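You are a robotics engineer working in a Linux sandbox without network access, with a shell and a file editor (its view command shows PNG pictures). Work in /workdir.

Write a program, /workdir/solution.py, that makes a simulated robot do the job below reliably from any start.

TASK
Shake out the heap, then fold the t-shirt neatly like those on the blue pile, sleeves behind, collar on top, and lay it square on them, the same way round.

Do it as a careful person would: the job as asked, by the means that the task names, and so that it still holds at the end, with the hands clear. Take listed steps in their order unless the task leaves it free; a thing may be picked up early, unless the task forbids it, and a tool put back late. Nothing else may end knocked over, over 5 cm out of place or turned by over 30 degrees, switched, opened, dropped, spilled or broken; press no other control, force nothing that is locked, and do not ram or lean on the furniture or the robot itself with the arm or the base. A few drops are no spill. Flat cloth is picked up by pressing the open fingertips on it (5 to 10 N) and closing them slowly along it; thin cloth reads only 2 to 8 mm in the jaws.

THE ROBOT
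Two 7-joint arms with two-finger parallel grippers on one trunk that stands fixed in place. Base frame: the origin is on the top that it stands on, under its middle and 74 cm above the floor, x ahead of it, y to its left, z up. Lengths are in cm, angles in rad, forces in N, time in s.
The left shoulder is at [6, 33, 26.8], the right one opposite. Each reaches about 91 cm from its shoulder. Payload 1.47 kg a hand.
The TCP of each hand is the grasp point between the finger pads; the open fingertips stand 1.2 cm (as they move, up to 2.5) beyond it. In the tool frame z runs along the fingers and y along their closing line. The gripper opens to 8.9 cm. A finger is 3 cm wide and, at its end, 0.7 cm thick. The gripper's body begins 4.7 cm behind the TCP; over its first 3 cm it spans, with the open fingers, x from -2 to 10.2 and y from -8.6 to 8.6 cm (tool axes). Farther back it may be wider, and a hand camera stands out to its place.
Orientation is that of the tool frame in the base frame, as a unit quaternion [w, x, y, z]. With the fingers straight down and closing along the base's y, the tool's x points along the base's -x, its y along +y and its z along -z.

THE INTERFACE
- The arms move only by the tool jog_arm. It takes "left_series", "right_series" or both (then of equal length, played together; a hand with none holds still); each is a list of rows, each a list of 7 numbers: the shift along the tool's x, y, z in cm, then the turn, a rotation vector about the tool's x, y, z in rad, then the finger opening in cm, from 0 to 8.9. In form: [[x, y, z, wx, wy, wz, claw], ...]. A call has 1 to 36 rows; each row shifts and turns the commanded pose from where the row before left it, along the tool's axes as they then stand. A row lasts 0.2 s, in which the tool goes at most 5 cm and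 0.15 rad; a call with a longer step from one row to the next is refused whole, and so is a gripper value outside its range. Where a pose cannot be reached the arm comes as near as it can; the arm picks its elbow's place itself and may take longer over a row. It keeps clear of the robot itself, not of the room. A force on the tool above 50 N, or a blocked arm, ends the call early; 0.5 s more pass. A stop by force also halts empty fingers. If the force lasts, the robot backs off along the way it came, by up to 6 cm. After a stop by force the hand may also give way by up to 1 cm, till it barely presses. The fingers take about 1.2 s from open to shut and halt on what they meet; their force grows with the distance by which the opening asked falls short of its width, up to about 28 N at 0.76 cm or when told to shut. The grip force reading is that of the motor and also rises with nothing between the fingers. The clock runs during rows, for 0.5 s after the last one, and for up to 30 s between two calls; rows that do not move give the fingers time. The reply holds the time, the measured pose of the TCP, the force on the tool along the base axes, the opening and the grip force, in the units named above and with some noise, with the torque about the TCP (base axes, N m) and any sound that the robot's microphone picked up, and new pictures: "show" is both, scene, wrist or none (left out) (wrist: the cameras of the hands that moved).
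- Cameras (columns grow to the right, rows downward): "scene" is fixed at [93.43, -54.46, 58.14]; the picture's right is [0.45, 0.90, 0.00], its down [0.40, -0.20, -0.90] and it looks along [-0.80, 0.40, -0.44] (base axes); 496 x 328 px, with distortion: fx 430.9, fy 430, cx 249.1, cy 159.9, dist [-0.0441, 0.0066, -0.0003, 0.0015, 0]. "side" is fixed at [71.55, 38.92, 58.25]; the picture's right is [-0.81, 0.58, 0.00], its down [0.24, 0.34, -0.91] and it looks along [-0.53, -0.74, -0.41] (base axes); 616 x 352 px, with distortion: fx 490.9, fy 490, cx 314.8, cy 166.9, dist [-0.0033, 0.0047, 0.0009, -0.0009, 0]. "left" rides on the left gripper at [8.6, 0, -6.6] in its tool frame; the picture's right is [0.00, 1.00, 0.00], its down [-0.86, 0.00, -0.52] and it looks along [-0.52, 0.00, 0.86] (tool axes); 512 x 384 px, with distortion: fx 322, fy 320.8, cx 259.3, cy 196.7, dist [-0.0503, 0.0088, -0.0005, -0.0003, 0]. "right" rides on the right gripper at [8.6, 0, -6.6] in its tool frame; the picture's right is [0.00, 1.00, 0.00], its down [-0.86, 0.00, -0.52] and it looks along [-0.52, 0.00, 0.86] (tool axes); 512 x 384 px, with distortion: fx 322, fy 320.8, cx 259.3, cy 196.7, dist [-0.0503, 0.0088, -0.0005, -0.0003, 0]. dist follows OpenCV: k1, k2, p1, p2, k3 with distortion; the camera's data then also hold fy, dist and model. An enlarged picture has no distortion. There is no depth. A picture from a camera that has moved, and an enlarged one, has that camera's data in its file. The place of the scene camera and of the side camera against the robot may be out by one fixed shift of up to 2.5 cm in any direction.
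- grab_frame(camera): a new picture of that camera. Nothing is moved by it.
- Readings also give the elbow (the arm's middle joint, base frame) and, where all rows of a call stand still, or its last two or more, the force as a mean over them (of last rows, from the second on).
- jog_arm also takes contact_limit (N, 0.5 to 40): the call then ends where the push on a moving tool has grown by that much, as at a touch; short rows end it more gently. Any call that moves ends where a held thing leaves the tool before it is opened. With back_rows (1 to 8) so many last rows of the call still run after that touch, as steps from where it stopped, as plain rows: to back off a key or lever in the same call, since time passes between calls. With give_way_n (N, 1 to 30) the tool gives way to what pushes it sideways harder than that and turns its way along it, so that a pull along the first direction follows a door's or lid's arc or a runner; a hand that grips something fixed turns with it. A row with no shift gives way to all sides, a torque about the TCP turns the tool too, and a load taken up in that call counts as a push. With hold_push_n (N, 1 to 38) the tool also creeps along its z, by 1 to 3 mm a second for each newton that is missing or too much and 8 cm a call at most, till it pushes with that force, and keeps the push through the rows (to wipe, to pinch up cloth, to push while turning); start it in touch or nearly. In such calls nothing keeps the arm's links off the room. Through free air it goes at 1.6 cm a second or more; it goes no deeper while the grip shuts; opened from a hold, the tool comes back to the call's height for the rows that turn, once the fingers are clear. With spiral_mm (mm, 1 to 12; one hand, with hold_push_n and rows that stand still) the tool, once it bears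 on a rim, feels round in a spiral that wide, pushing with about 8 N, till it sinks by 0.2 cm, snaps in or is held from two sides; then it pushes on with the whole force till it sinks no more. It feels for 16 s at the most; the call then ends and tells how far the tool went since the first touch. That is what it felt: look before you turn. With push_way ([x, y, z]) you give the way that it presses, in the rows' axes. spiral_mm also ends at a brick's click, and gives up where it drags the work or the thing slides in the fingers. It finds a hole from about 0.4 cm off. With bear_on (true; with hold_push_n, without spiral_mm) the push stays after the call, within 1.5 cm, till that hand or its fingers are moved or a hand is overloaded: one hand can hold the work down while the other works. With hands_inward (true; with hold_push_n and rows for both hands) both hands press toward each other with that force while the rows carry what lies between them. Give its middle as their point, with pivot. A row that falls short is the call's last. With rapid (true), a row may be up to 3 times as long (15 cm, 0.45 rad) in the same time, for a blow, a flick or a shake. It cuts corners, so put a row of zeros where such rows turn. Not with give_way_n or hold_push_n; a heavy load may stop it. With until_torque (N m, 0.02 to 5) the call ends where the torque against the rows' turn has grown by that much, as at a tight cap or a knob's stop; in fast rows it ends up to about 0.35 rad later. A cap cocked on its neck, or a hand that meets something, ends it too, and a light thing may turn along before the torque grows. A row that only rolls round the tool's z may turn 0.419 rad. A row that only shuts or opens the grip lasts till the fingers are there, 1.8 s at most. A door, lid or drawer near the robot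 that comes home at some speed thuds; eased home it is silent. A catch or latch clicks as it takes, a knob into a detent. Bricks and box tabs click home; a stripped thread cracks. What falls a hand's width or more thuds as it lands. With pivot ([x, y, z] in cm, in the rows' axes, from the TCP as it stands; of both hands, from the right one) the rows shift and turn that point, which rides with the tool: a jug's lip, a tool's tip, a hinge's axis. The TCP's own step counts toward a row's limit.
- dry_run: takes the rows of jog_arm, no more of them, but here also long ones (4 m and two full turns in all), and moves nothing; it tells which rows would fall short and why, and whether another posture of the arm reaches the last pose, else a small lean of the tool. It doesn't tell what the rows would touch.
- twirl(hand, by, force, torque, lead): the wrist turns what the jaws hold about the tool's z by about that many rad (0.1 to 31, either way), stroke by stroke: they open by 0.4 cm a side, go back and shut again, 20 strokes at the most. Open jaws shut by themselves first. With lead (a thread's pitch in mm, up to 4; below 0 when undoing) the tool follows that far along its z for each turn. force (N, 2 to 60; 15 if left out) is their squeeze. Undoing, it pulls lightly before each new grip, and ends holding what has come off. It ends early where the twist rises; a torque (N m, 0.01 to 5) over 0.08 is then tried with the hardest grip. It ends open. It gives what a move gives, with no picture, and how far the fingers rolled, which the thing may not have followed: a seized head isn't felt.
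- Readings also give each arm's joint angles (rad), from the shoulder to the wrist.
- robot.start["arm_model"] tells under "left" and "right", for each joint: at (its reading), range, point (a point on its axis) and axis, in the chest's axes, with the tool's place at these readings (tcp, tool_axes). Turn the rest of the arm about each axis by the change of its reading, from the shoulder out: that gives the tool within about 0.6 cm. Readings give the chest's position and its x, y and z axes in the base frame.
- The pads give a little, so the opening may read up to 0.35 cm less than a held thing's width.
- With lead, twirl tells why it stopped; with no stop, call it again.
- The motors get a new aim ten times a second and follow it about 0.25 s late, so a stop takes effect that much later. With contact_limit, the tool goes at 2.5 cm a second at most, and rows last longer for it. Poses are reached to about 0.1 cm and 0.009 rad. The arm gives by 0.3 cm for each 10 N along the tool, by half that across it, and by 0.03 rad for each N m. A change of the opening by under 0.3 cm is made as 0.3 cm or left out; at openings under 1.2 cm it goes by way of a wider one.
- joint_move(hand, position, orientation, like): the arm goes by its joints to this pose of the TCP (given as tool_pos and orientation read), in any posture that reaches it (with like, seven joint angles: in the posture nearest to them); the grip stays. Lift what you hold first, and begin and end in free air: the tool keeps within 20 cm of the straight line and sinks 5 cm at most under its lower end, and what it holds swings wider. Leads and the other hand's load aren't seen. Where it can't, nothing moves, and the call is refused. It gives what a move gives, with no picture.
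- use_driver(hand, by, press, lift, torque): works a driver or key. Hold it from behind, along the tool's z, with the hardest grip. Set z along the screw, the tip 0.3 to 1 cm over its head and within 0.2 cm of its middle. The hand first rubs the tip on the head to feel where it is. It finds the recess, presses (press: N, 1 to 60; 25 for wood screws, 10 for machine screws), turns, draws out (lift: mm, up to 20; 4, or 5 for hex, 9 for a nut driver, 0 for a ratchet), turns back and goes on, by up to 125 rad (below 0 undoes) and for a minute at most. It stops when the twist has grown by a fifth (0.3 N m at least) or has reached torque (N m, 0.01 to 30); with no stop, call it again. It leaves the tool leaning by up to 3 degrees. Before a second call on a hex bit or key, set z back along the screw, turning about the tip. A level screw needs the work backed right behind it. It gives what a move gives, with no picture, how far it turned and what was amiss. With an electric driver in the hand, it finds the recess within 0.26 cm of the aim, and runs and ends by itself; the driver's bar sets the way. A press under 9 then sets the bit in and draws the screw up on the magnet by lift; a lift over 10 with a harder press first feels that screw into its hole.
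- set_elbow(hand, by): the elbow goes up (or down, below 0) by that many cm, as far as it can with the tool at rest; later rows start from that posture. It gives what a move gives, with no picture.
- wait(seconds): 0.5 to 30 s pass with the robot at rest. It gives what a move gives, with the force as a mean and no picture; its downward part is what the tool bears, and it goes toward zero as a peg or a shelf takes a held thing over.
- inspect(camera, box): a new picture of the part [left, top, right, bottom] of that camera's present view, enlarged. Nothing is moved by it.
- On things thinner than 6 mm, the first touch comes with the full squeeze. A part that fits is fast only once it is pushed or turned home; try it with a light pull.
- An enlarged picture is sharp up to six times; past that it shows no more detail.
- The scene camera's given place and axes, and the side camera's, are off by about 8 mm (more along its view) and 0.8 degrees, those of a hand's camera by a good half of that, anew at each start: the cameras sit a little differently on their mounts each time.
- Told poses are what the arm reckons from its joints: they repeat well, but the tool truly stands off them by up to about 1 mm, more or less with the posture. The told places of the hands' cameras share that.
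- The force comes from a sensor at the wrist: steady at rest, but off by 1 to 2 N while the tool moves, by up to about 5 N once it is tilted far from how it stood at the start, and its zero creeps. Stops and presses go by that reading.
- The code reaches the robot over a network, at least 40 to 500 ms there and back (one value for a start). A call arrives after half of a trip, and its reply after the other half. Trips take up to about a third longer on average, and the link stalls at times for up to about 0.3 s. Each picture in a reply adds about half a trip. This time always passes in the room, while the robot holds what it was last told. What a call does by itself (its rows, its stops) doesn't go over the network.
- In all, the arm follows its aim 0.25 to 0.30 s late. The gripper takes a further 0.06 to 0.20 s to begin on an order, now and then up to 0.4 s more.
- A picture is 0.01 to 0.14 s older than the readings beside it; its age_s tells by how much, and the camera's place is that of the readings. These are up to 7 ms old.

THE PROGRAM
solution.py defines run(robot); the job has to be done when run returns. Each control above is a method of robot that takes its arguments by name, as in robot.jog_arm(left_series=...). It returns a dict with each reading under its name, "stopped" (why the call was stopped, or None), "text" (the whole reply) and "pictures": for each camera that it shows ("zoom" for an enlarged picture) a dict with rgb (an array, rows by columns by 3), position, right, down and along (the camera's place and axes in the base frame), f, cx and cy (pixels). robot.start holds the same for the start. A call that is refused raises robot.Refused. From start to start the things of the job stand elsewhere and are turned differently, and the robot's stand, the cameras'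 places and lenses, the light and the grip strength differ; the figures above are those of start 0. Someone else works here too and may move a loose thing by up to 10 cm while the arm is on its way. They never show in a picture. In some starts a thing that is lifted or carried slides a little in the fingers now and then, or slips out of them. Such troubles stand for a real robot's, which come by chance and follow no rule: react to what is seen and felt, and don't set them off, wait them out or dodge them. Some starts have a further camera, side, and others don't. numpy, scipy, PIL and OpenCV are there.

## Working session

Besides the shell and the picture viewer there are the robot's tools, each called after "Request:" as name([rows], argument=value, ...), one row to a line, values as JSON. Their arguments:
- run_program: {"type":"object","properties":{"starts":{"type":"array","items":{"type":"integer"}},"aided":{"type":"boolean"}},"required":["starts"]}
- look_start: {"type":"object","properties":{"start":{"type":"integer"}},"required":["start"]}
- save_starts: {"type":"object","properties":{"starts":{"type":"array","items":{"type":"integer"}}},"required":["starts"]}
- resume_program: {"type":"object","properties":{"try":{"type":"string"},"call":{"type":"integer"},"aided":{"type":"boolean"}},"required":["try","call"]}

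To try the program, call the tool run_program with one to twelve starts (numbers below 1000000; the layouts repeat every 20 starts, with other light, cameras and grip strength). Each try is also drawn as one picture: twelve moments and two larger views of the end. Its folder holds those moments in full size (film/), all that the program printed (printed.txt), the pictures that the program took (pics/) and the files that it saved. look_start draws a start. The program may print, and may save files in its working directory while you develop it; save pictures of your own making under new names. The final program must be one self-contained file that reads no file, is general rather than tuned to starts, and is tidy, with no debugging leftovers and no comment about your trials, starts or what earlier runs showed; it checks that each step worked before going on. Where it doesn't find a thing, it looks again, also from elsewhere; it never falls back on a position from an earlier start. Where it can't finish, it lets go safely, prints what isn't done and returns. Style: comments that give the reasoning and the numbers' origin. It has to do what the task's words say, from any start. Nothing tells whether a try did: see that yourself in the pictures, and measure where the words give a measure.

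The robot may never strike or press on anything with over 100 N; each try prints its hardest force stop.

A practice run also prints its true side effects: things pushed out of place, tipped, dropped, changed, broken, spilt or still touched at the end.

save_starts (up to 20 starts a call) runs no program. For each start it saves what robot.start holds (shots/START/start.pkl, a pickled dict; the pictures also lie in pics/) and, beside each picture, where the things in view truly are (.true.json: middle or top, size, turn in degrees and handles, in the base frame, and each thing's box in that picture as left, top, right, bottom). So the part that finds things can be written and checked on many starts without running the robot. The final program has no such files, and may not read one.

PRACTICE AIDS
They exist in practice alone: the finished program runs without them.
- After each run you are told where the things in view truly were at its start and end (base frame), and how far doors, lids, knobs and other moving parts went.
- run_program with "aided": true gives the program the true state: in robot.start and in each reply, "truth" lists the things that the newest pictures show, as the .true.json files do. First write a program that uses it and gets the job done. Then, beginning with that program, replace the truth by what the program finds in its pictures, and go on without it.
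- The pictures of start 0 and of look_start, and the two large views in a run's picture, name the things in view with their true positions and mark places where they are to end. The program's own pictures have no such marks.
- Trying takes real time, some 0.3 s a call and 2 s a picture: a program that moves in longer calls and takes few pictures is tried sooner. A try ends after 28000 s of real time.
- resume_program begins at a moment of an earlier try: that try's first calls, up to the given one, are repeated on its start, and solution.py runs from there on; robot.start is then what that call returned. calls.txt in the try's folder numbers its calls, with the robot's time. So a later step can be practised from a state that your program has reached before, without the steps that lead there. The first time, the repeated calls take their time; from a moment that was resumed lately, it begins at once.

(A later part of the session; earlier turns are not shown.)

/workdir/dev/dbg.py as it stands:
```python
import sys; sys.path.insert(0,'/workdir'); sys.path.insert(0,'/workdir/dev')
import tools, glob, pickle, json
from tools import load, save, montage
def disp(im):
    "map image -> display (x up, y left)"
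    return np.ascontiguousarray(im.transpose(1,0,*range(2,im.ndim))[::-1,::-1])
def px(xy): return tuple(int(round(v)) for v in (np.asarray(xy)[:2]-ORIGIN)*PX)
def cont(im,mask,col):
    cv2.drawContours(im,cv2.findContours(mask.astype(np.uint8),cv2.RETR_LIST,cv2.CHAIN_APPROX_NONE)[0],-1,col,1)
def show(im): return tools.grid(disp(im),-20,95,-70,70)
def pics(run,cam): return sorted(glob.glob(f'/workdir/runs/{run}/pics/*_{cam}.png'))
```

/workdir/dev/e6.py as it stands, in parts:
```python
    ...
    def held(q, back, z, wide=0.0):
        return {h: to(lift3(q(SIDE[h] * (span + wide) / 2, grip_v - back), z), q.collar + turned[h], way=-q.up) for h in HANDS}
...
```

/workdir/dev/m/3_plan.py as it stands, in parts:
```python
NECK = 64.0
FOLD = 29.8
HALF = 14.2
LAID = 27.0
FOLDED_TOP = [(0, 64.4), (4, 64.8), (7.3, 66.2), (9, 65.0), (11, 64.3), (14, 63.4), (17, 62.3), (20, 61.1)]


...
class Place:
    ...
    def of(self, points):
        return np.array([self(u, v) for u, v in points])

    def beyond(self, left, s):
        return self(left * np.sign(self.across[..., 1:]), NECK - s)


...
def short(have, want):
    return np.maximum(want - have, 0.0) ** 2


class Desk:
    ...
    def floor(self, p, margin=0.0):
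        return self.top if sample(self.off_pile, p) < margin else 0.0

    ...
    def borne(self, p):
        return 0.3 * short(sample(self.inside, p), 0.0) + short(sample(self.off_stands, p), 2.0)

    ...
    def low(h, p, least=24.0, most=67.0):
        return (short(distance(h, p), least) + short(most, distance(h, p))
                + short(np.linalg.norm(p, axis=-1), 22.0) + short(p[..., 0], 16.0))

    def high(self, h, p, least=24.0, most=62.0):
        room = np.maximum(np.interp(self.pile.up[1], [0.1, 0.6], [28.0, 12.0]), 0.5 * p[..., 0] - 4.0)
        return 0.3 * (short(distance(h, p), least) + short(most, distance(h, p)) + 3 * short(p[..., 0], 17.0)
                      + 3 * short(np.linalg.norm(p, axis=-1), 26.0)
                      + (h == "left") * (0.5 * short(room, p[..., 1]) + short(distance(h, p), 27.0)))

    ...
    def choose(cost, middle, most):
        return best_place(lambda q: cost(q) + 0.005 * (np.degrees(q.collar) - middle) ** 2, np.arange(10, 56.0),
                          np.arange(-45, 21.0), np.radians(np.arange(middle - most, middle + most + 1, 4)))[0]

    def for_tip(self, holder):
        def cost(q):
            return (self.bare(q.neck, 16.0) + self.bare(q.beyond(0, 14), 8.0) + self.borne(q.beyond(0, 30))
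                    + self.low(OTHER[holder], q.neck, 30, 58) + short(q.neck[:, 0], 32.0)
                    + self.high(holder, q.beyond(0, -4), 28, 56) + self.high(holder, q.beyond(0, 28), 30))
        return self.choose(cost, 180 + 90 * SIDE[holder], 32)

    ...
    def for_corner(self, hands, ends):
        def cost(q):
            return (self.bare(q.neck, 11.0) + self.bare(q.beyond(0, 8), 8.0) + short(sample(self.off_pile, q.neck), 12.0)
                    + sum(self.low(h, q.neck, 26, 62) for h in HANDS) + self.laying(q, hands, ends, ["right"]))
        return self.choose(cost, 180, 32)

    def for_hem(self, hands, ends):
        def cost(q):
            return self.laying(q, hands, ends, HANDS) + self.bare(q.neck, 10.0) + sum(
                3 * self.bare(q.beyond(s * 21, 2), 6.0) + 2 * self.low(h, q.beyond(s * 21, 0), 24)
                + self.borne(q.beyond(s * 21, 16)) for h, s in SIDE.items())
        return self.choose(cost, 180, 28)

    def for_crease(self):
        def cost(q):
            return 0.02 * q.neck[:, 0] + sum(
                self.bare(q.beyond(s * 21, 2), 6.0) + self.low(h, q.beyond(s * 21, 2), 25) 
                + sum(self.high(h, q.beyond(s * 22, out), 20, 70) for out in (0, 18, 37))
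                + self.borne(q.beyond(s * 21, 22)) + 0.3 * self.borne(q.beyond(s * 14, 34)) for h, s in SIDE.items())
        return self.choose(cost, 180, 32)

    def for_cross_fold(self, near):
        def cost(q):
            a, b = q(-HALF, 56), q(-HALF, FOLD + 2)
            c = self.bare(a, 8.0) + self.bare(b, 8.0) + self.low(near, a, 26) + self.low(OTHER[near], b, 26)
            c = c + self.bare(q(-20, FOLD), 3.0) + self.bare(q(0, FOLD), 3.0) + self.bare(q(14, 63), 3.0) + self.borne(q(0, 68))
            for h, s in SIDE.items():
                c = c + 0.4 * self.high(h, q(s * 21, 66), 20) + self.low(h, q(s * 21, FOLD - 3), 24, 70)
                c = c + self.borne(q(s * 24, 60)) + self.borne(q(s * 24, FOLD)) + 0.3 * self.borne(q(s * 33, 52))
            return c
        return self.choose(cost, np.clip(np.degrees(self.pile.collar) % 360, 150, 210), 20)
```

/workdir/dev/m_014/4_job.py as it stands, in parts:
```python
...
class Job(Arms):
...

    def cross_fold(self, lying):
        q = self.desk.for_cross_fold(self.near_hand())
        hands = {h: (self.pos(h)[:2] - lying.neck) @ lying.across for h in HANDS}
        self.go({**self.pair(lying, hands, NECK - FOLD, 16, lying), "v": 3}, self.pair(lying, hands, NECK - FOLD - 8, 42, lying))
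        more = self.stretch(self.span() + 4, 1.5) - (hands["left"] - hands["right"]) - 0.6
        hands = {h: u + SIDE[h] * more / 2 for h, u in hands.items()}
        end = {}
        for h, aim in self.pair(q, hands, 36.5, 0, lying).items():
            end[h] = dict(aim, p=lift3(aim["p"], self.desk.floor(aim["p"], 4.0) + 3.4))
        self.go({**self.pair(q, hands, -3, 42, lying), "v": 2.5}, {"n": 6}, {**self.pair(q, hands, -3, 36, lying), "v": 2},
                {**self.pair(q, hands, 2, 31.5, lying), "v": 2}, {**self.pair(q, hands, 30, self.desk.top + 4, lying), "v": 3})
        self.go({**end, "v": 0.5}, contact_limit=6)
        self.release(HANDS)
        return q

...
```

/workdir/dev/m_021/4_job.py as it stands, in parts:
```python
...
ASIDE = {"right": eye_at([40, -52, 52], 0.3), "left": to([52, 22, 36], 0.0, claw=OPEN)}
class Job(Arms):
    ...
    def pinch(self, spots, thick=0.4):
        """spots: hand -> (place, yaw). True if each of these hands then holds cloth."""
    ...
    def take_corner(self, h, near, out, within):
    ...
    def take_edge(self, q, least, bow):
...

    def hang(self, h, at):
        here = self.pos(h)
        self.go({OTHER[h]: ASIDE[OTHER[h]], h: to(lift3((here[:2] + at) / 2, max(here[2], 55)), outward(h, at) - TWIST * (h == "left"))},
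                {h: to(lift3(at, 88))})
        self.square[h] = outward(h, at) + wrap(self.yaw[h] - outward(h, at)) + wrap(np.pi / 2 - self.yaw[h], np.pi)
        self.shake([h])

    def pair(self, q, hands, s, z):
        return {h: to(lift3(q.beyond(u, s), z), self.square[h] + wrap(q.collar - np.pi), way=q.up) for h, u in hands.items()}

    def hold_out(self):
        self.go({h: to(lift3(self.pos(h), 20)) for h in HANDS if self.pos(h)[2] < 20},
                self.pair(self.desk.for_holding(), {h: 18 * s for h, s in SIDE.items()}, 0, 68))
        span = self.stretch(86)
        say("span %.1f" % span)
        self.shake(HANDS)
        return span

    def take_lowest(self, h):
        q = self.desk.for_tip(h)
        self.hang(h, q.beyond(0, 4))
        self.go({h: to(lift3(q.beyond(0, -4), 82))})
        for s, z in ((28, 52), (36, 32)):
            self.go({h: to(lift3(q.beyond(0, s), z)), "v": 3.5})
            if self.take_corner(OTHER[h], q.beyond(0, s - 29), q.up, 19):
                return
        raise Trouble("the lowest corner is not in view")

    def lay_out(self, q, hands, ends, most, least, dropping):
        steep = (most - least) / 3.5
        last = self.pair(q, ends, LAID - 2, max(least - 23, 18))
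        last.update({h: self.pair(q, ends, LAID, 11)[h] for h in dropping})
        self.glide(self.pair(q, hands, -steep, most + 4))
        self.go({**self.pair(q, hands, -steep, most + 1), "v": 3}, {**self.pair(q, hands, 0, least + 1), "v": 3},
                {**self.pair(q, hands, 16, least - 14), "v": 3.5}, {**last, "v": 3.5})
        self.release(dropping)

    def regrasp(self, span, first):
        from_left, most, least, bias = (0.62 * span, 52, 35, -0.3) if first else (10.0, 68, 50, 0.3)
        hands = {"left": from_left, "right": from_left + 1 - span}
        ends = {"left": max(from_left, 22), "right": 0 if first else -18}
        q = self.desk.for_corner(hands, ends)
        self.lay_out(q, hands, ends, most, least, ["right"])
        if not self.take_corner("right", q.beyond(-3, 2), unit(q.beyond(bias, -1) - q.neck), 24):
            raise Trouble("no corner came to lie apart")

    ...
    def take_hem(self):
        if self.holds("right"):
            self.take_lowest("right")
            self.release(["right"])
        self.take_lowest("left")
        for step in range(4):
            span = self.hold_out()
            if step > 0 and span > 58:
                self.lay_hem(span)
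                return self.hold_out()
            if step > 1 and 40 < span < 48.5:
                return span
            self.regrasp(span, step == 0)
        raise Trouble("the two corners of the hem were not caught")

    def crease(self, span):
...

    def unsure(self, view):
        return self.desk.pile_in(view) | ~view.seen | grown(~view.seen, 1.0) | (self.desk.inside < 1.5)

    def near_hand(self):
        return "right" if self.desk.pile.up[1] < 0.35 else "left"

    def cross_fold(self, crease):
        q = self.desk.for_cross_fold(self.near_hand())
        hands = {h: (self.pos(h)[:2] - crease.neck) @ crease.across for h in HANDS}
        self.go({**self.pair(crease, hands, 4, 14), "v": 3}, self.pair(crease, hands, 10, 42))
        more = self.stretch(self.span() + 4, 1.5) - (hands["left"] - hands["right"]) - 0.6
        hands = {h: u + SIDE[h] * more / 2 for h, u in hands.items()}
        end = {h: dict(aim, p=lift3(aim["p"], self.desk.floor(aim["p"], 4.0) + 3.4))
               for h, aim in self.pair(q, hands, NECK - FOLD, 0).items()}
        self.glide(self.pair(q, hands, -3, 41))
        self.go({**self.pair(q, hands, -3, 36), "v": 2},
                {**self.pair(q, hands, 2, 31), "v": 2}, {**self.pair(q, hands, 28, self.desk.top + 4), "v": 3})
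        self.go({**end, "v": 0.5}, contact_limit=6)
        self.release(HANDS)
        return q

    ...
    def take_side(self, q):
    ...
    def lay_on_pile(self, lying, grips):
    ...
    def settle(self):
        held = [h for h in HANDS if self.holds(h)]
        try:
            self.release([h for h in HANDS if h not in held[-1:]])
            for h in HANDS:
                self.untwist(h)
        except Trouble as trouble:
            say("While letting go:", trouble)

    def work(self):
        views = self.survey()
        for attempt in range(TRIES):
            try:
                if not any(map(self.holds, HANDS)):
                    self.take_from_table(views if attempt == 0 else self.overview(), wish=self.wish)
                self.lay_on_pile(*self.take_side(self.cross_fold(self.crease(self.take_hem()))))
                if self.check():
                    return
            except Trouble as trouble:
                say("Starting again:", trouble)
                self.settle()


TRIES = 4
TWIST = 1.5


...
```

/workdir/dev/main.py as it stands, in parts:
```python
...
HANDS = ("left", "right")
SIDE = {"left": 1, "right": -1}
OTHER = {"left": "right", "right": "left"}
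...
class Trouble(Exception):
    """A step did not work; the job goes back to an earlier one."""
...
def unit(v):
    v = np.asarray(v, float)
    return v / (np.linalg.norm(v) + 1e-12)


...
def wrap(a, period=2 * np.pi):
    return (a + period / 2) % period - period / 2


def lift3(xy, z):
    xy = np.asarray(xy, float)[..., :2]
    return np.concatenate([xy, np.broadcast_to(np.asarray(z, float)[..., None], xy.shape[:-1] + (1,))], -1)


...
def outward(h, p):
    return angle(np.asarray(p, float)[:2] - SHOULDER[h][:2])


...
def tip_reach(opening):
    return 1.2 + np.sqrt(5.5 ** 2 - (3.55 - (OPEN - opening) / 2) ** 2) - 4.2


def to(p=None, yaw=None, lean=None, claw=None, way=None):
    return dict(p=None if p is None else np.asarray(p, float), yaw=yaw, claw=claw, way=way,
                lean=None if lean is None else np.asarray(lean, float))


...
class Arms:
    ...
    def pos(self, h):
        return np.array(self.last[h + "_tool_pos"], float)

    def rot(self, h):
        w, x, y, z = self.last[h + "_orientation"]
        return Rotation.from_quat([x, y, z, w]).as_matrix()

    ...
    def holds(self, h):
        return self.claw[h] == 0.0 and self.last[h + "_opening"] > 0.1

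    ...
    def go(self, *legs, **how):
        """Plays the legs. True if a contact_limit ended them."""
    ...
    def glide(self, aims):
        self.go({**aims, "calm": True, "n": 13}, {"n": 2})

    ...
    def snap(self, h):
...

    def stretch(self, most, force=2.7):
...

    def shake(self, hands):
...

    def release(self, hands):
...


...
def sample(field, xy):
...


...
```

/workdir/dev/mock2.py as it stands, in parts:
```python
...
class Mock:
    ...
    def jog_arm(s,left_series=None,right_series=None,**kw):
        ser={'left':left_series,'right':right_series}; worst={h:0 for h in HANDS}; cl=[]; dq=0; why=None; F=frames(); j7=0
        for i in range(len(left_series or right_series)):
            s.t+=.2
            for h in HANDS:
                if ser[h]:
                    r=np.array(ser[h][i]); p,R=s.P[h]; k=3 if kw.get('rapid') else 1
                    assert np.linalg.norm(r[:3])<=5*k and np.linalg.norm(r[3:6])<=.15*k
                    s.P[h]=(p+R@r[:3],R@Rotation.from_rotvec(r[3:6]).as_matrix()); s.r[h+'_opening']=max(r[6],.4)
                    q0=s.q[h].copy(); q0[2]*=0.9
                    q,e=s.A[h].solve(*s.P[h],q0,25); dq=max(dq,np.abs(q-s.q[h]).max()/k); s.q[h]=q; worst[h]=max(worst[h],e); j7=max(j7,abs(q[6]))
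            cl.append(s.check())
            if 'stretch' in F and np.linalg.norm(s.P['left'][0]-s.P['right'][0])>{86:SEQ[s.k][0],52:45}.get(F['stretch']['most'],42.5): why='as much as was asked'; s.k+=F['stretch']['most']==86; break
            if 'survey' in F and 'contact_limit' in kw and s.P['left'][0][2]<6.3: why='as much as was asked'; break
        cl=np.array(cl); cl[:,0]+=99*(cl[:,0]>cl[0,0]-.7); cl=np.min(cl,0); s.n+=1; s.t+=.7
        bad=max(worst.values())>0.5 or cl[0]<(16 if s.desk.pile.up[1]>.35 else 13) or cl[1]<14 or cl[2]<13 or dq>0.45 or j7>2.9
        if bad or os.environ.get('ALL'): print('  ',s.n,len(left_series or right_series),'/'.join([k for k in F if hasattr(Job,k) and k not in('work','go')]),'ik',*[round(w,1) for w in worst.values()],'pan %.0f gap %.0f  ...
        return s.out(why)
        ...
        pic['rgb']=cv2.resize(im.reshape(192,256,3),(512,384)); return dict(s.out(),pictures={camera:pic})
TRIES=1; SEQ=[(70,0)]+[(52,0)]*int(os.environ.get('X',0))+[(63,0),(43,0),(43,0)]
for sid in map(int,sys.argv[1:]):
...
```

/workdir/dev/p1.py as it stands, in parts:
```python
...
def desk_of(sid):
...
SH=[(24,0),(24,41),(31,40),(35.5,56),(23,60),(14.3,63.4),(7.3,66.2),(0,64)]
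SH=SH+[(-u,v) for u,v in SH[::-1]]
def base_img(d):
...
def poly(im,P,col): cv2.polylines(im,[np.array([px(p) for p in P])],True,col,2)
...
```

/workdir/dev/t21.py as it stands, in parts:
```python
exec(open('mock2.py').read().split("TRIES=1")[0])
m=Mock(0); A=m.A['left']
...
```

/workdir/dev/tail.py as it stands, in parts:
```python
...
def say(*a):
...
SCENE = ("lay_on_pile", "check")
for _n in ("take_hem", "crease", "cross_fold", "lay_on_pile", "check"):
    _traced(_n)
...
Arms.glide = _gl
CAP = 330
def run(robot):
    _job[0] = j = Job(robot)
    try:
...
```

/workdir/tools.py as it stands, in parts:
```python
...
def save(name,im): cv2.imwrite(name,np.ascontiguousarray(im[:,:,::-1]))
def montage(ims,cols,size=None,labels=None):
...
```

View /workdir/v/o.jpg

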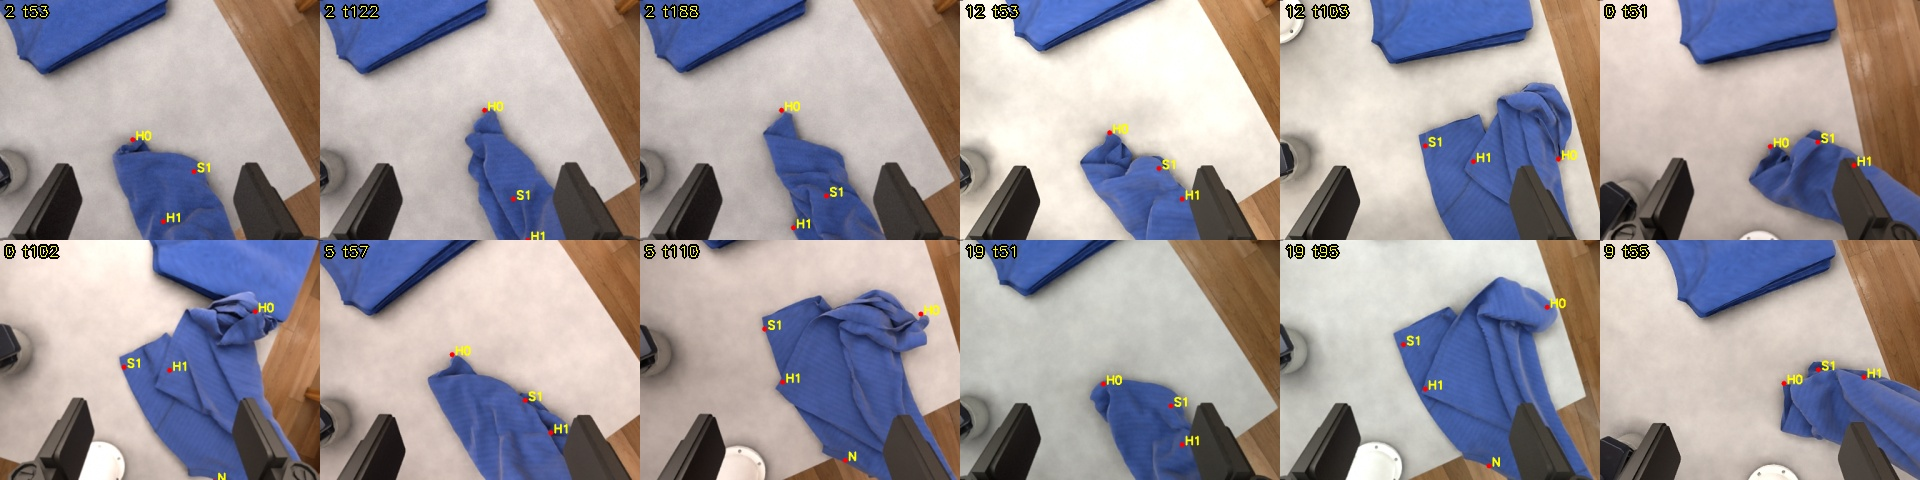

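```bash
cd /workdir/dev; python3 - <<'E'
p='m/3_plan.py'; s=open(p).read()
s=s.replace("LAID = 27.0\n","LAID = 27.0\nIN_GRIP = 3.5\n")
s=s.replace("self.high(holder, q.beyond(0, -4), 28, 56) + self.high(holder, q.beyond(0, 28), 30))","self.high(holder, q.beyond(0, -10), 28, 58) + self.high(holder, q.beyond(0, 28), 30))")
a=s.index("    def for_crease("); b=s.index("    def for_cross_fold(")
s=s[:a]+'''    def for_fold_line(self):
        def cost(q):
            return sum(
                3 * short(sample(self.level, q.beyond(s * 19, NECK - FOLD)), 5.0) + self.low(h, q.beyond(s * 19, NECK - FOLD))
                + self.high(h, q.beyond(s * 22, 14), 22) + self.low(h, q.beyond(s * 22, NECK - IN_GRIP), 24, 72)
                + self.borne(q.beyond(s * 22, 14)) + 0.3 * self.borne(q.beyond(s * 15, 44)) for h, s in SIDE.items())
        return self.choose(cost, 180, 48)

'''+s[b:]
s=s.replace("np.arange(10, 56.0),","np.arange(4, 56.0),")
open(p,'w').write(s)

p='m/4_job.py'; s=open(p).read()
a=s.index("    def hang("); b=s.index("    def pair(")
s=s[:a]+'''    def hang(self, h, at):
        self.go({OTHER[h]: ASIDE[OTHER[h]], h: to(lift3(at, max(self.pos(h)[2], 55)), outward(h, at) - TWIST * (h == "left"))},
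                {h: to(lift3(at, 88))})
        self.square[h] = self.yaw[h] + wrap(np.pi / 2 - self.yaw[h], np.pi)
        self.shake([h])

'''+s[b:]
a=s.index("    def take_lowest("); b=s.index("    def lay_out(")
s=s[:a]+'''    def take_lowest(self, h):
        q = self.desk.for_tip(h)
        self.hang(h, q.beyond(0, -10))
        for depth in (81, 62, 45):
            if depth < 81:
                self.glide({h: to(lift3(q.beyond(0, -10), depth + 7))})
            self.go({h: to(), "n": 3}, *[{h: to(lift3(q.beyond(0, s), depth - down)), "v": v}
                                         for s, down, v in ((-4, 2, 2.5), (7, 6, 2.5), (29, 28, 3.5))])
            if self.take_corner(OTHER[h], q.neck, q.up, 19):
                return
        raise Trouble("the lowest corner is not in view")

'''+s[b:]
a=s.index("    def regrasp("); b=s.index("    def unsure(")
s=s[:a]+'''    def take_sleeve(self, span):
        hands = {"left": 0.7 * span, "right": 1 - 0.3 * span}
        ends = {"left": hands["left"] - 4, "right": -4}
        q = self.desk.for_corner(hands, ends)
        self.lay_out(q, hands, ends, 52, 40, ["right"])
        if not self.take_corner("right", q.beyond(0, 2), unit(q.beyond(-0.3, -1) - q.neck), 24):
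            raise Trouble("no corner came to lie apart")

    def take_hem(self, span):
        if span < 58:
            raise Trouble("the second sleeve was not caught")
        hands, ends = ({h: s * u for h, s in SIDE.items()} for u in ((span - 1) / 2, 17))
        q = self.desk.for_hem(hands, ends)
        self.lay_out(q, hands, ends, 57, 55, HANDS)
        self.wish = q.beyond(ends["left"], LAID)
        return self.take_edge(q, 38, 8)

    def offsets(self, q):
        return {h: (self.pos(h)[:2] - q.neck) @ q.beyond(1, 0).__sub__(q.neck) for h in HANDS}

    def take_fold_line(self, hem):
        hands = self.offsets(hem)
        more = self.hold_out() - (hands["left"] - hands["right"]) - 1.0
        hands = {h: u + SIDE[h] * more / 2 for h, u in hands.items()}
        q, length = self.desk.for_fold_line(), NECK - IN_GRIP
        end = {h: dict(aim, p=lift3(aim["p"], self.desk.floor(aim["p"], 10.0) + 4.5))
               for h, aim in self.pair(q, hands, length, 0).items()}
        self.glide(self.pair(q, hands, 13, 70))
        self.go({**self.pair(q, hands, 16, 42), "v": 3}, {**self.pair(q, hands, 48, self.desk.top + 6), "v": 3}, {**end, "v": 2})
        spots = {}
        for h, s in SIDE.items():
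            grip = self.pos(h) + tip_reach(0.0) * self.rot(h)[:, 2]
            back = np.sqrt((FOLD - IN_GRIP) ** 2 - (grip[2] - self.desk.floor(q.beyond(s * 19, NECK - FOLD))) ** 2)
            line = [q.beyond(s * u, (q.neck - grip[:2]) @ q.up - back) for u in np.arange(20.5, 14, -0.5)]
            line = [p for p in line if sample(self.desk.level, p) > 3.0]
            if not line:
                raise Trouble("no level place to pinch the fold line")
            spots[h] = (line[0], wrap(q.collar, np.pi) - s * np.pi / 2)
        self.release(HANDS)
        self.wish = q.beyond(25, 14)
        say("fold line", np.round(q.neck, 1), round(np.degrees(q.collar)), [np.round(p, 1) for p, _ in spots.values()])
        DEBUG(self, q)
        if not (self.pinch(spots) or self.pinch(spots)):
            raise Trouble("the fingers did not catch the cloth")
        return q

'''+s[b:]
s=s.replace("(self.pos(h)[:2] - q.neck) @ q.beyond(1, 0).__sub__(q.neck)","(self.pos(h)[:2] - q.neck) @ (q.beyond(1, 0) - q.neck)")
s=s.replace('''    def cross_fold(self, crease):
        q = self.desk.for_cross_fold(self.near_hand())
        hands = {h: (self.pos(h)[:2] - crease.neck) @ crease.across for h in HANDS}
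        self.go({**self.pair(crease, hands, 4, 14), "v": 3}, self.pair(crease, hands, 10, 42))
        more = self.stretch(self.span() + 4, 1.5) - (hands["left"] - hands["right"]) - 0.6
''','''    def cross_fold(self, lying):
        q = self.desk.for_cross_fold(self.near_hand())
        hands = self.offsets(lying)
        self.go({**self.pair(lying, hands, NECK - FOLD, 16), "v": 3}, self.pair(lying, hands, 22, 54))
        more = self.stretch(self.span() + 4, 1.5) - (hands["left"] - hands["right"]) - 0.6
        self.shake(HANDS)
''')
s=s.replace('''                self.lay_on_pile(*self.take_side(self.cross_fold(self.crease(self.take_hem()))))
''','''                if self.holds("right"):
                    self.take_lowest("right")
                    self.release(["right"])
                self.take_lowest("left")
                self.take_sleeve(self.hold_out())
                hem = self.take_hem(self.hold_out())
                self.lay_on_pile(*self.take_side(self.cross_fold(self.take_fold_line(hem))))
''')
s=s.replace("if h not in held[-1:]]","if h not in held[:1]]")
s=s.replace("TRIES = 4\n","TRIES = 4\nDEBUG = lambda *a: None\n")
open(p,'w').write(s)
p='tail.py'; s=open(p).read()
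s=s.replace('for _n in ("take_hem", "crease", "cross_fold", "lay_on_pile", "check"):','for _n in ("cross_fold", "lay_on_pile", "check"):')
s=s.replace("CAP = 330","CAP = 330\ndef DEBUG(self, q):\n    self.snap('right')")
open(p,'w').write(s)
p='mock2.py'; s=open(p).read()
s=s.replace("+[(52,0)]*int(os.environ.get('X',0))","").replace("42.5): why","40.5): why")
open(p,'w').write(s)
E
./mk tail.py; cat > p3.py <<'E'
import sys
exec(open('/workdir/dev/p1.py').read().split("if __name__")[0])
ims=[];S=list(map(int,sys.argv[1:]))
for sid in S:
    d,V=desk_of(sid); im=base_img(d); f=lambda q:(np.round(q.neck).astype(int).tolist(),round(np.degrees(q.collar)))
    span=70; hands = {"left": 0.7 * span, "right": 1 - 0.3 * span}; ends = {"left": hands["left"] - 4, "right": -4}
    t=d.for_tip('left'); c=d.for_corner(hands,ends); fl=d.for_fold_line(); cf=d.for_cross_fold("right" if d.pile.up[1]<0.35 else "left")
    print(sid,'tip',f(t),'sleeve',f(c),np.round(c.beyond(hands['left'],-3)),'foldline',f(fl),[np.round(sample(d.level,fl.beyond(s*19,34.2)),1) for s in (1,-1)],'cross',f(cf))
    poly(im,[t.beyond(0,-10),t.beyond(0,29)],(0,160,0)); poly(im,[c.neck,c.beyond(ends['left'],25),c.beyond(-4,27)],(255,0,255))
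    poly(im,[fl.beyond(22,13),fl.beyond(-22,13),fl.beyond(-22,60.5),fl.beyond(22,60.5)],(255,255,0)); poly(im,cf.of([(u,max(v,FOLD)) for u,v in SH]),(255,0,0))
    for s in (1,-1): cv2.circle(im,px(fl.beyond(s*19,34.2)),6,(255,255,0),-1)
    for v in (56,32): cv2.circle(im,px(cf(-HALF,v)),6,(255,0,0),-1)
    ims.append(show(im))
save('../v/o.jpg',montage(ims,4,(420,345),S))
E
python3 p3.py 0 4 9 14 17 2 5 8 12 15 19 1
```

```text
0 tip ([31, -13], 274) sleeve ([31, -8], 148) [54. 35.] foldline ([13, -8], 180) [np.float32(4.9), np.float32(4.7)] cross ([23, 0], 154)
4 tip ([31, -13], 274) sleeve ([32, -8], 148) [55. 35.] foldline ([12, -10], 184) [np.float32(5.9), np.float32(5.1)] cross ([22, -1], 158)
9 tip ([30, -16], 274) sleeve ([32, -15], 152) [52. 30.] foldline ([14, -12], 180) [np.float32(5.2), np.float32(6.1)] cross ([24, -4], 150)
14 tip ([31, -13], 266) sleeve ([35, -17], 156) [52. 29.] foldline ([14, -12], 180) [np.float32(5.1), np.float32(10.7)] cross ([26, -3], 154)
17 tip ([30, -16], 282) sleeve ([30, -11], 148) [53. 32.] foldline ([13, -9], 180) [np.float32(6.7), np.float32(5.1)] cross ([23, -2], 150)
2 tip ([32, -9], 270) sleeve ([30, -23], 172) [34. 26.] foldline ([14, -11], 180) [np.float32(5.0), np.float32(10.2)] cross ([22, -3], 186)
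5 tip ([33, -8], 270) sleeve ([32, -23], 176) [32. 26.] foldline ([14, -11], 180) [np.float32(7.2), np.float32(11.5)] cross ([24, -3], 192)
8 tip ([33, -8], 270) sleeve ([28, -21], 172) [32. 28.] foldline ([14, -11], 180) [np.float32(6.0), np.float32(10.0)] cross ([20, -2], 176)
12 tip ([33, -8], 270) sleeve ([32, -23], 176) [32. 26.] foldline ([14, -11], 180) [np.float32(5.0), np.float32(10.5)] cross ([23, 3], 173)
15 tip ([32, -9], 270) sleeve ([30, -23], 172) [34. 26.] foldline ([16, -1], 180) [np.float32(5.8), np.float32(12.0)] cross ([22, -1], 180)
19 tip ([33, -8], 270) sleeve ([30, -23], 172) [34. 26.] foldline ([14, -11], 180) [np.float32(7.0), np.float32(11.0)] cross ([22, 2], 173)
1 tip ([32, -9], 270) sleeve ([30, -23], 172) [34. 26.] foldline ([14, -11], 180) [np.float32(5.2), np.float32(10.0)] cross ([23, 2], 175)
```

View /workdir/v/o.jpg

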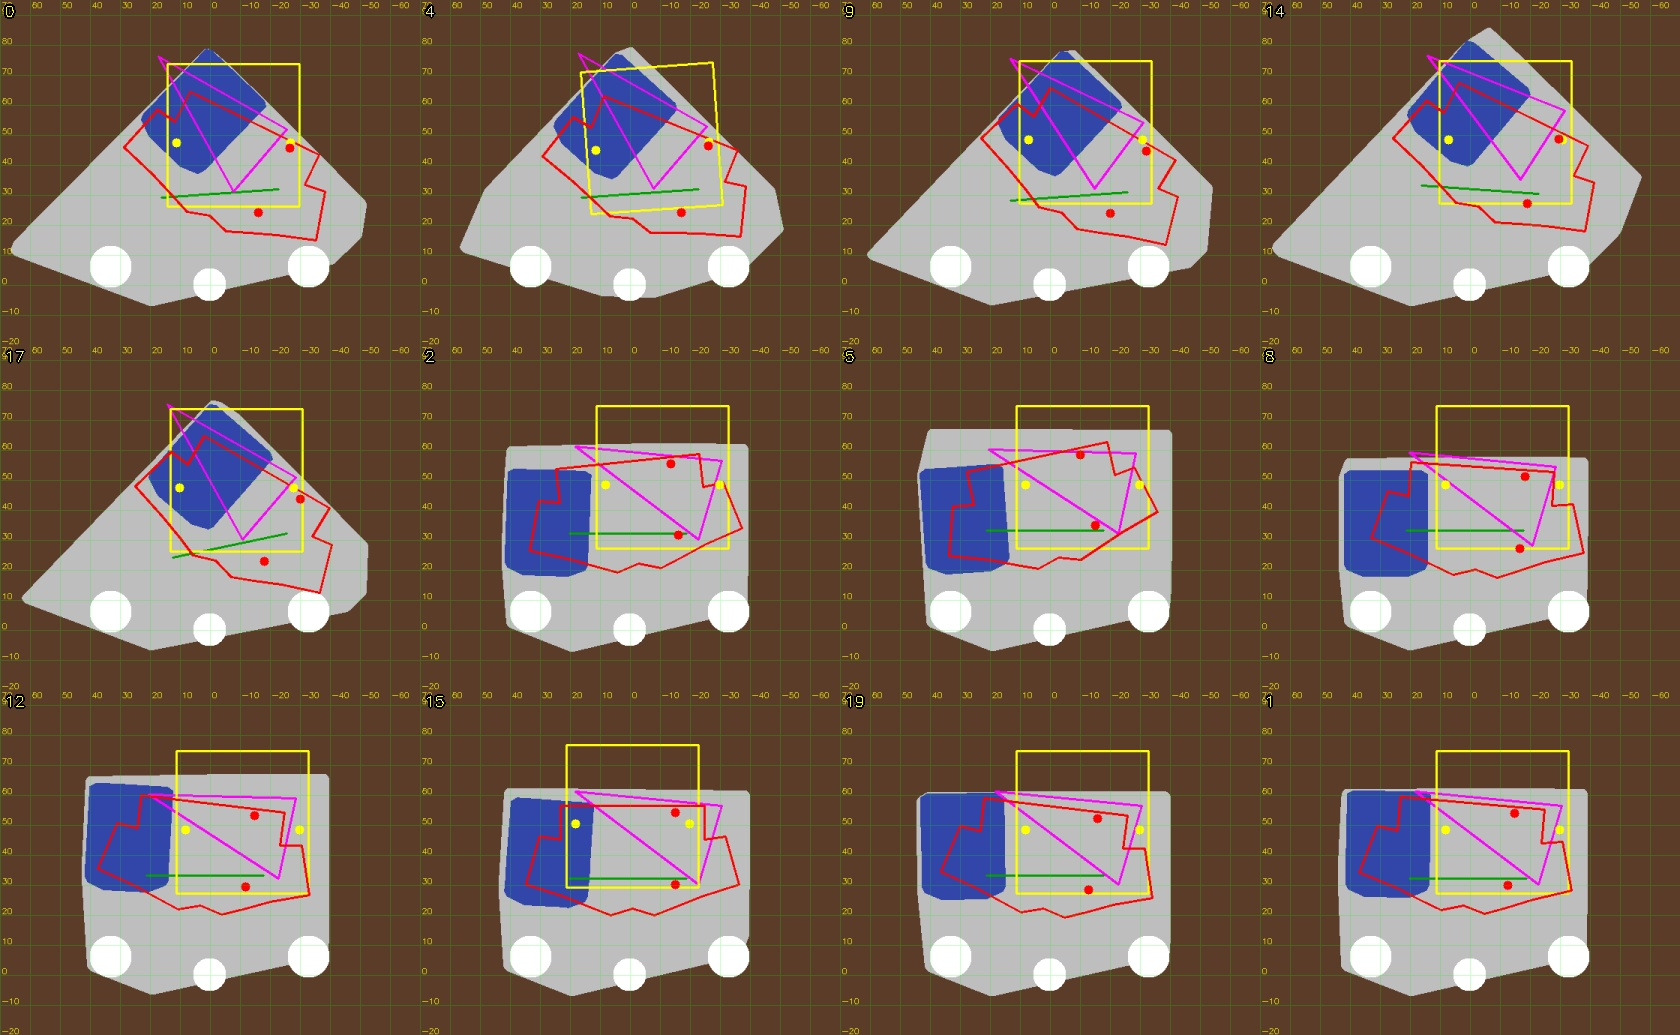

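```bash
cd /workdir/dev; python3 - <<'E'
p='m/4_job.py'; s=open(p).read()
s=s.replace('''        hands = {"left": 0.7 * span, "right": 1 - 0.3 * span}
        ends = {"left": hands["left"] - 4, "right": -4}''','''        hands = {"left": 0.62 * span, "right": 1 - 0.38 * span}
        ends = {"left": hands["left"], "right": 0}''').replace('self.lay_out(q, hands, ends, 52, 40, ["right"])','self.lay_out(q, hands, ends, 52, 37, ["right"])')
s=s.replace('q.beyond(0, 2), unit(q.beyond(-0.3, -1)','q.beyond(-3, 2), unit(q.beyond(-0.3, -1)')
open(p,'w').write(s)
E
./mk tail.py; for s in 9 0 8 15; do (python3 mock2.py $s > /tmp/m_$s.txt 2>&1 &) ; done; sleep 65; cat /tmp/m_{9,0,8,15}.txt | cut -c1-170
```

```text
9
   21 36 hold_out/stretch/call ik 0.0 0.0 pan 15 gap 28 pole 15 dq 0.04 j7 2.4 [30  2 68] [ 30 -68  68]
   24 27 take_sleeve/lay_out/call ik 0.0 0.0 pan 15 gap 32 pole 28 dq 0.15 j7 2.2 [55 18 18] [ 57 -25  11]
   37 17 take_hem/take_edge/pinch/call ik 0.0 0.0 pan 16 gap 28 pole 24 dq 0.17 j7 1.6 [26  6  8] [ 32 -36   8]
   40 27 take_fold_line/hold_out/call ik 0.0 0.0 pan 16 gap 26 pole 14 dq 0.28 j7 2.1 [ 30 -15  68] [ 30 -51  68]
   43 15 take_fold_line/glide/call ik 0.0 0.0 pan 15 gap 30 pole 15 dq 0.08 j7 2.2 [27  9 70] [ 27 -33  70]
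   calls 66 t 226
0
   15 36 take_lowest/call ik 0.0 0 pan 15 gap 37 pole 20 dq 0.19 j7 1.7 [30  0 69] [ 36 -53  42]
   22 36 hold_out/stretch/call ik 0.0 0.0 pan 14 gap 28 pole 16 dq 0.04 j7 2.3 [30  9 68] [ 30 -61  68]
   25 24 take_sleeve/lay_out/call ik 0.0 0.0 pan 13 gap 32 pole 24 dq 0.16 j7 2.3 [49 21 18] [ 57 -21  11]
   32 36 hold_out/stretch/call ik 0.0 0.0 pan 14 gap 28 pole 16 dq 0.04 j7 2.1 [30  6 68] [ 30 -57  68]
   38 17 take_hem/take_edge/pinch/call ik 0.0 0.0 pan 14 gap 26 pole 23 dq 0.18 j7 1.5 [25  9  7] [ 33 -32   7]
   41 27 take_fold_line/hold_out/call ik 0.0 0.0 pan 14 gap 26 pole 16 dq 0.32 j7 1.9 [30 -8 68] [ 30 -44  68]
   44 15 take_fold_line/glide/call ik 0.0 0.0 pan 14 gap 31 pole 17 dq 0.07 j7 2.0 [26 13 70] [ 26 -29  70]
   calls 67 t 232
8
   2 8 survey/call ik 0.0 0 pan 11 gap 51 pole 32 dq 0.15 j7 1.9 [35 29 12] [ 40 -30  56]
   61 32 lay_on_pile/call ik 0.0 0.0 pan 29 gap 13 pole 21 dq 0.21 j7 1.1 [52 20 57] [26 20 57]
   62 32 lay_on_pile/call ik 0.0 0.0 pan 26 gap 13 pole 17 dq 0.21 j7 1.1 [52 14  6] [26 14  6]
   calls 65 t 218
15
   61 33 lay_on_pile/call ik 0.0 0.0 pan 30 gap 13 pole 22 dq 0.17 j7 1.1 [56 18 57] [31 20 57]
   62 32 lay_on_pile/call ik 0.0 0.0 pan 30 gap 13 pole 20 dq 0.17 j7 1.1 [56 12  6] [30 13  6]
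   calls 65 t 219
```

```bash
cd /workdir/dev; cp -r m m_022
```

```text
(no output)
```

Request:
run_program(starts=[2,9,12,0,15,8], aided=true)

```text
start 2: the program ran to its end; ended at 330 s after 108 calls; force stops 0; side effects: cook tee is still touched; picture: runs/022_start2/film.png
truly, at the start (base frame, cm): blue t-shirt middle [47.7, -9.5, 4.4], its own corners (two of the hem, then the upper outer ends) [[57.1, -8.4, 0.5], [46.7, -11.5, 0.2], [55.4, 3.5, 1.2], [54.7, -15.4, 0.1]], the middle of its top edge [36.5, -6.6, 0.4], 12% lying open; folded blue t-shirt middle [35.0, 27.3, 2.9], turned 88.0 degrees; folded blue t-shirt middle [33.3, 27.2, 0.9], turned 86.0 degrees
truly, at the end (base frame, cm): blue t-shirt middle [33.7, -22.5, 51.4], its own corners (two of the hem, then the upper outer ends) [[30.6, -40.1, 30.9], [33.3, -37.5, 64.2], [40.0, -2.4, 52.3], [30.5, -36.2, 59.9]], the middle of its top edge [28.1, -15.6, 45.9], 14% lying open

start 9: the program ran to its end; ended at 332 s after 91 calls; force stops 0; side effects: cook tee is still touched; picture: runs/022_start9/film.png
truly, at the start (base frame, cm): blue t-shirt middle [34.1, -31.6, 4.4], its own corners (two of the hem, then the upper outer ends) [[42.2, -36.5, 0.5], [32.1, -32.5, 0.2], [48.2, -26.1, 1.2], [36.0, -40.5, 0.1]], the middle of its top edge [27.1, -22.3, 0.4], 12% lying open; folded blue t-shirt middle [55.9, -2.3, 2.9], turned 47.0 degrees; folded blue t-shirt middle [54.3, -1.6, 0.9], turned 45.0 degrees
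truly, at the end (base frame, cm): blue t-shirt middle [31.6, -30.0, 38.2], its own corners (two of the hem, then the upper outer ends) [[30.3, -62.2, 23.2], [31.2, -61.9, 63.1], [30.5, -8.4, 66.1], [30.3, -22.9, 1.2]], the middle of its top edge [36.3, -5.2, 31.9], 13% lying open

start 12: the program ran to its end; ended at 293 s after 87 calls; force stops 0; side effects: none; picture: runs/022_start12/film.png
truly, at the start (base frame, cm): blue t-shirt middle [46.7, -12.5, 4.4], its own corners (two of the hem, then the upper outer ends) [[56.1, -12.7, 0.5], [45.4, -14.3, 0.2], [56.0, -0.6, 1.2], [52.9, -19.2, 0.1]], the middle of its top edge [36.0, -8.2, 0.4], 12% lying open; folded blue t-shirt middle [45.0, 27.0, 2.9], turned 87.0 degrees; folded blue t-shirt middle [43.4, 27.1, 0.9], turned 84.0 degrees
truly, at the end (base frame, cm): blue t-shirt middle [45.9, 27.7, 5.3], its own corners (two of the hem, then the upper outer ends) [[34.2, 29.8, 5.1], [30.3, 37.5, 4.1], [42.6, 23.8, 4.0], [39.5, 31.7, 6.2]], the middle of its top edge [28.2, 28.1, 4.1], 27% lying open; folded blue t-shirt middle [45.0, 27.0, 2.9], turned 87.0 degrees; folded blue t-shirt middle [43.4, 27.1, 0.9], turned 84.0 degrees

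start 0: the program ran to its end; ended at 335 s after 93 calls; force stops 0; side effects: cook tee is still touched; picture: runs/022_start0/film.png
truly, at the start (base frame, cm): blue t-shirt middle [33.0, -25.4, 4.4], its own corners (two of the hem, then the upper outer ends) [[40.4, -31.2, 0.5], [30.9, -26.1, 0.2], [47.7, -21.5, 1.2], [33.9, -34.5, 0.1]], the middle of its top edge [27.1, -15.4, 0.4], 12% lying open; folded blue t-shirt middle [56.6, 3.1, 2.9], turned 46.0 degrees; folded blue t-shirt middle [55.0, 3.9, 0.9], turned 44.0 degrees
truly, at the end (base frame, cm): blue t-shirt middle [27.9, 12.3, 19.6], its own corners (two of the hem, then the upper outer ends) [[32.0, -0.3, 0.6], [28.5, -1.5, 0.1], [26.9, 19.7, 12.7], [32.7, 19.0, 21.8]], the middle of its top edge [24.5, 16.8, 49.4], 14% lying open

start 15: the program ran to its end; ended at 264 s after 88 calls; force stops 0; side effects: cook tee on the floor; picture: runs/022_start15/film.png
truly, at the start (base frame, cm): blue t-shirt middle [38.9, -9.9, 4.4], its own corners (two of the hem, then the upper outer ends) [[47.8, -6.6, 0.4], [38.3, -12.0, 0.2], [43.3, 4.6, 1.2], [47.1, -13.9, 0.1]], the middle of its top edge [27.3, -9.6, 0.4], 12% lying open; folded blue t-shirt middle [39.9, 26.9, 2.9], turned 86.0 degrees; folded blue t-shirt middle [38.3, 27.1, 0.9], turned 83.0 degrees
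truly, at the end (base frame, cm): blue t-shirt middle [70.8, 12.7, -72.5], its own corners (two of the hem, then the upper outer ends) [[95.0, -9.7, -73.5], [78.6, -4.2, -70.6], [66.9, 32.0, -73.0], [57.8, -5.3, -73.9]], the middle of its top edge [59.3, 26.7, -73.4], 38% lying open

start 8: the program ran to its end; ended at 337 s after 103 calls; force stops 0; side effects: cook tee on the floor; picture: runs/022_start8/film.png
truly, at the start (base frame, cm): blue t-shirt middle [36.8, -12.6, 4.4], its own corners (two of the hem, then the upper outer ends) [[46.3, -13.2, 0.4], [35.5, -14.3, 0.2], [46.8, -1.1, 1.2], [42.7, -19.6, 0.1]], the middle of its top edge [26.4, -7.6, 0.4], 12% lying open; folded blue t-shirt middle [34.7, 27.9, 2.9], turned 90.0 degrees; folded blue t-shirt middle [33.0, 27.5, 0.9], turned 88.0 degrees
truly, at the end (base frame, cm): blue t-shirt middle [66.8, -11.9, -72.4], its own corners (two of the hem, then the upper outer ends) [[51.1, -16.0, -73.1], [54.4, 4.2, -70.4], [78.7, 12.8, -73.5], [69.0, -42.2, -72.4]], the middle of its top edge [85.0, -17.0, -73.8], 44% lying open
```

```bash
cd /workdir; ./lg 022 2 9 12 0 15 8 | sed -E 's/\| l \[[^;]*;/;/g; s/array//g'; python3 tl.py 022 2 9 12 0 15 8; cd dev; python3 sn.py 8 240 022 2:50-340 9:50-340 12:50-300 0:50-340 15:50-260 8:50-340
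```

```text
== 2
19 pile [34.4 27.2] 88.1 3.97 0.43;25 heap tip left [53.8 5.2] [53. 3.5];60 corner right [32. -9.] [29.5 -1.5] [30.8 0.2];82 span 64.8;89 glided;100 corner right [30.8 -24.1] [23.8 -37.2] [25.2 -35.8];131 span 77.5;138 glided;150 edge [31. -13.] 176 [48. -14.5] 178 39.5 6.9;172 span 38.4;179 glided;191 fold line [14. -11.] 180 [([48.7, 9.5]),([48.5,-31.5])];214 Starting again: the fingers did not catch the cloth ;216 untwist right;230 heap tip left [61.5 14.5] [58.5 13. ];268 glided;274 corner right [32. -9.] [29.8 -11.2] [29.8 -9. ];296 span 61.0;303 glided;314 corner right [30.8 -23.1] [27.2 -11.2] [29.5 -11.2];330 CRASH cap ;
== 9
18 pile [55.1 -2.7] 47.4 3.94 0.37;24 heap tip left [47.5 -23.8] [45.8 -24.8];66 corner right [30. -16.] [32.2 -9.8] [31.5 -7.8];89 span 59.2;95 glided;108 corner right [32.2 -26.9] [23. -17.] [25.2 -17. ];128 span 52.6;131 Starting again: the second sleeve was not caught ;157 corner right [30. -16.] [34.8 -15.5] [33.8 -13.5];183 span 69.6;190 glided;202 untwist right;207 corner right [32. -28.] [29.2 -22. ] [31.5 -21.8];232 span 55.9;235 Starting again: the second sleeve was not caught ;261 corner right [30. -16.] [32. -17.5] [31.8 -15.2];287 span 70.7;293 glided;307 corner right [32. -28.] [28. -21.] [30.2 -20.8];332 span 55.3;332 CRASH cap ;
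== 12
20 pile [44.5 27. ] 86.3 3.91 0.43;25 heap tip left [54.5 1.5] [53.5 -0.2];64 corner right [33. -8.] [44.5 -0.8] [43.8 1.2];93 span 69.3;100 glided;112 corner right [36. -25.] [32.5 -31.2] [34.2 -30. ];137 span 67.6;144 glided;156 untwist left;158 edge [32. -13.] 176 [33.6 -13.4] 177 46.8 1.3;183 span 46.7;190 glided;203 fold line [16. -1.] 180 [([50.5,19.5]),([50.5,-21.5])];229 glided;240 - cross_fold;246 untwist left;246 The left arm keeps its posture: it found no way there; nothing moved;246 pile again [44.1 26.8] 86.0 0.6;249 untwist left;251 crossed [24.6 4.3] 172.5 173.4 0.31 fold 30.5 (0.042601946741342545,([0.25,-0.25]));284 - lay_on_pile;292 final (0.036840666085481644,([-0.25, 0.75]));292 - check True;
== 0
19 pile [56.3 2.9] 44.7 3.87 0.71;24 heap tip left [47.5 -20. ] [45.5 -20.5];73 corner right [31. -13.] [30.2 -5.8] [30.5 -3.5];96 span 65.6;103 glided;115 corner right [32.4 -26.7] [38. -27.5] [39.8 -26.2];136 span 55.6;139 Starting again: the second sleeve was not caught ;171 corner right [31. -13.] [38.8 -11.5] [37.5 -9.8];201 span 70.6;208 glided;222 corner right [32.4 -27.7] [22.2 -30. ] [24.2 -29.2];246 span 69.1;253 glided;265 edge [26. -16.] 188 [36.1 -16. ] 183 34.5 0.7;265 Starting again: the edge does not lie straight and as long as the t-shirt is wide ;282 heap tip left [36.2 1. ] [37. -2.5];334 CRASH cap ;
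== 15
19 pile [39.8 27.3] 85.4 3.9 0.39;25 heap tip left [41.5 6.2] [41.2 4.2];59 corner right [33. -8.] [31.5 -0.8] [32.5 1.2];88 span 68.3;95 glided;107 corner right [30.6 -23.2] [22.2 -30.8] [24.2 -29.8];135 span 75.5;142 glided;153 untwist left;156 edge [30. -14.] 180 [44.4 -10.5] 170 40.1 2.0;180 span 43.2;187 glided;199 fold line [16. -1.] 180 [([50.5,19.5]),([50.6,-21.5])];222 Starting again: the fingers did not catch the cloth ;223 untwist right;235 Starting again: the t-shirt is not in view ;246 Starting again: the t-shirt is not in view ;257 Starting again: the t-shirt is not in view ;
== 8
20 pile [34.5 28. ] 89.8 3.89 0.33;26 untwist left;28 heap tip left [46.5 0. ] [45. -1.2];61 corner right [33. -8.] [31.8 1.8] [32.5 3.8];85 span 63.6;92 glided;103 corner right [28.6 -22.2] [38.8 -25.5] [40.8 -24.5];129 span 57.0;132 Starting again: the second sleeve was not caught ;152 corner right [33. -8.] [35.8 -4.8] [35.2 -2.5];180 span 76.7;187 glided;201 corner right [28.6 -22.2] [26.5 -25. ] [28.5 -24. ];224 span 65.8;231 glided;243 untwist left;246 edge [28. -14.] 184 [29.4 -12.8] 182 45.5 1.4;271 span 45.1;278 glided;290 fold line [14. -11.] 180 [([48.7, 9.5]),([48.3,-31.5])];314 Starting again: the fingers did not catch the cloth ;316 untwist right;327 Starting again: no part of the t-shirt lies where it can be pinched ;337 CRASH cap ;
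== 2
60[l=S0/3] r->S1/3 64.8; 100[l=S0/3] r->H0/1 77.5; 38.4; FAIL(the fingers did not catc)
 264[l=S0/6] 275[l=S0/11] r->H0/9 61.0; 314[l=S0/14] r->H1/8
== 9
67[l=S0/3] r->H0/6 59.2; 108[l=S0/3] r->H1/3 52.6; FAIL(the second sleeve was no)
 157[l=S0/4] r->H0/1 69.6; 207[l=S0/3] r->H1/4 55.9; FAIL(the second sleeve was no)
 261[l=S0/3] r->H0/3 70.7; 307[l=S0/4] r->H1/3 55.3;
== 12
64[l=S0/3] r->H0/7 69.3; 113[l=S0/3] r->S1/2 67.6; 46.7;
== 0
74[l=S0/3] r->H0/3 65.6; 115[l=S0/3] r->H1/12 55.6; FAIL(the second sleeve was no)
 171[l=S0/3] r->S1/3 70.6; 222[l=S0/3] r->H0/9 69.1; FAIL(the edge does not lie st)

== 15
60[l=S0/3] r->S1/4 68.3; 108[l=S0/3] r->H0/3 75.5; 43.2; FAIL(the fingers did not catc)
 FAIL(the t-shirt is not in vi)
 FAIL(the t-shirt is not in vi)
 FAIL(the t-shirt is not in vi)

== 8
62[l=S0/2] r->H0/4 63.6; 104[l=S0/2] r->H1/12 57.0; FAIL(the second sleeve was no)
 153[l=S0/2] r->H0/1 76.7; 201[l=S0/2] r->S1/1 65.8; 45.1; FAIL(the fingers did not catc)
 FAIL(no part of the t-shirt l)
```

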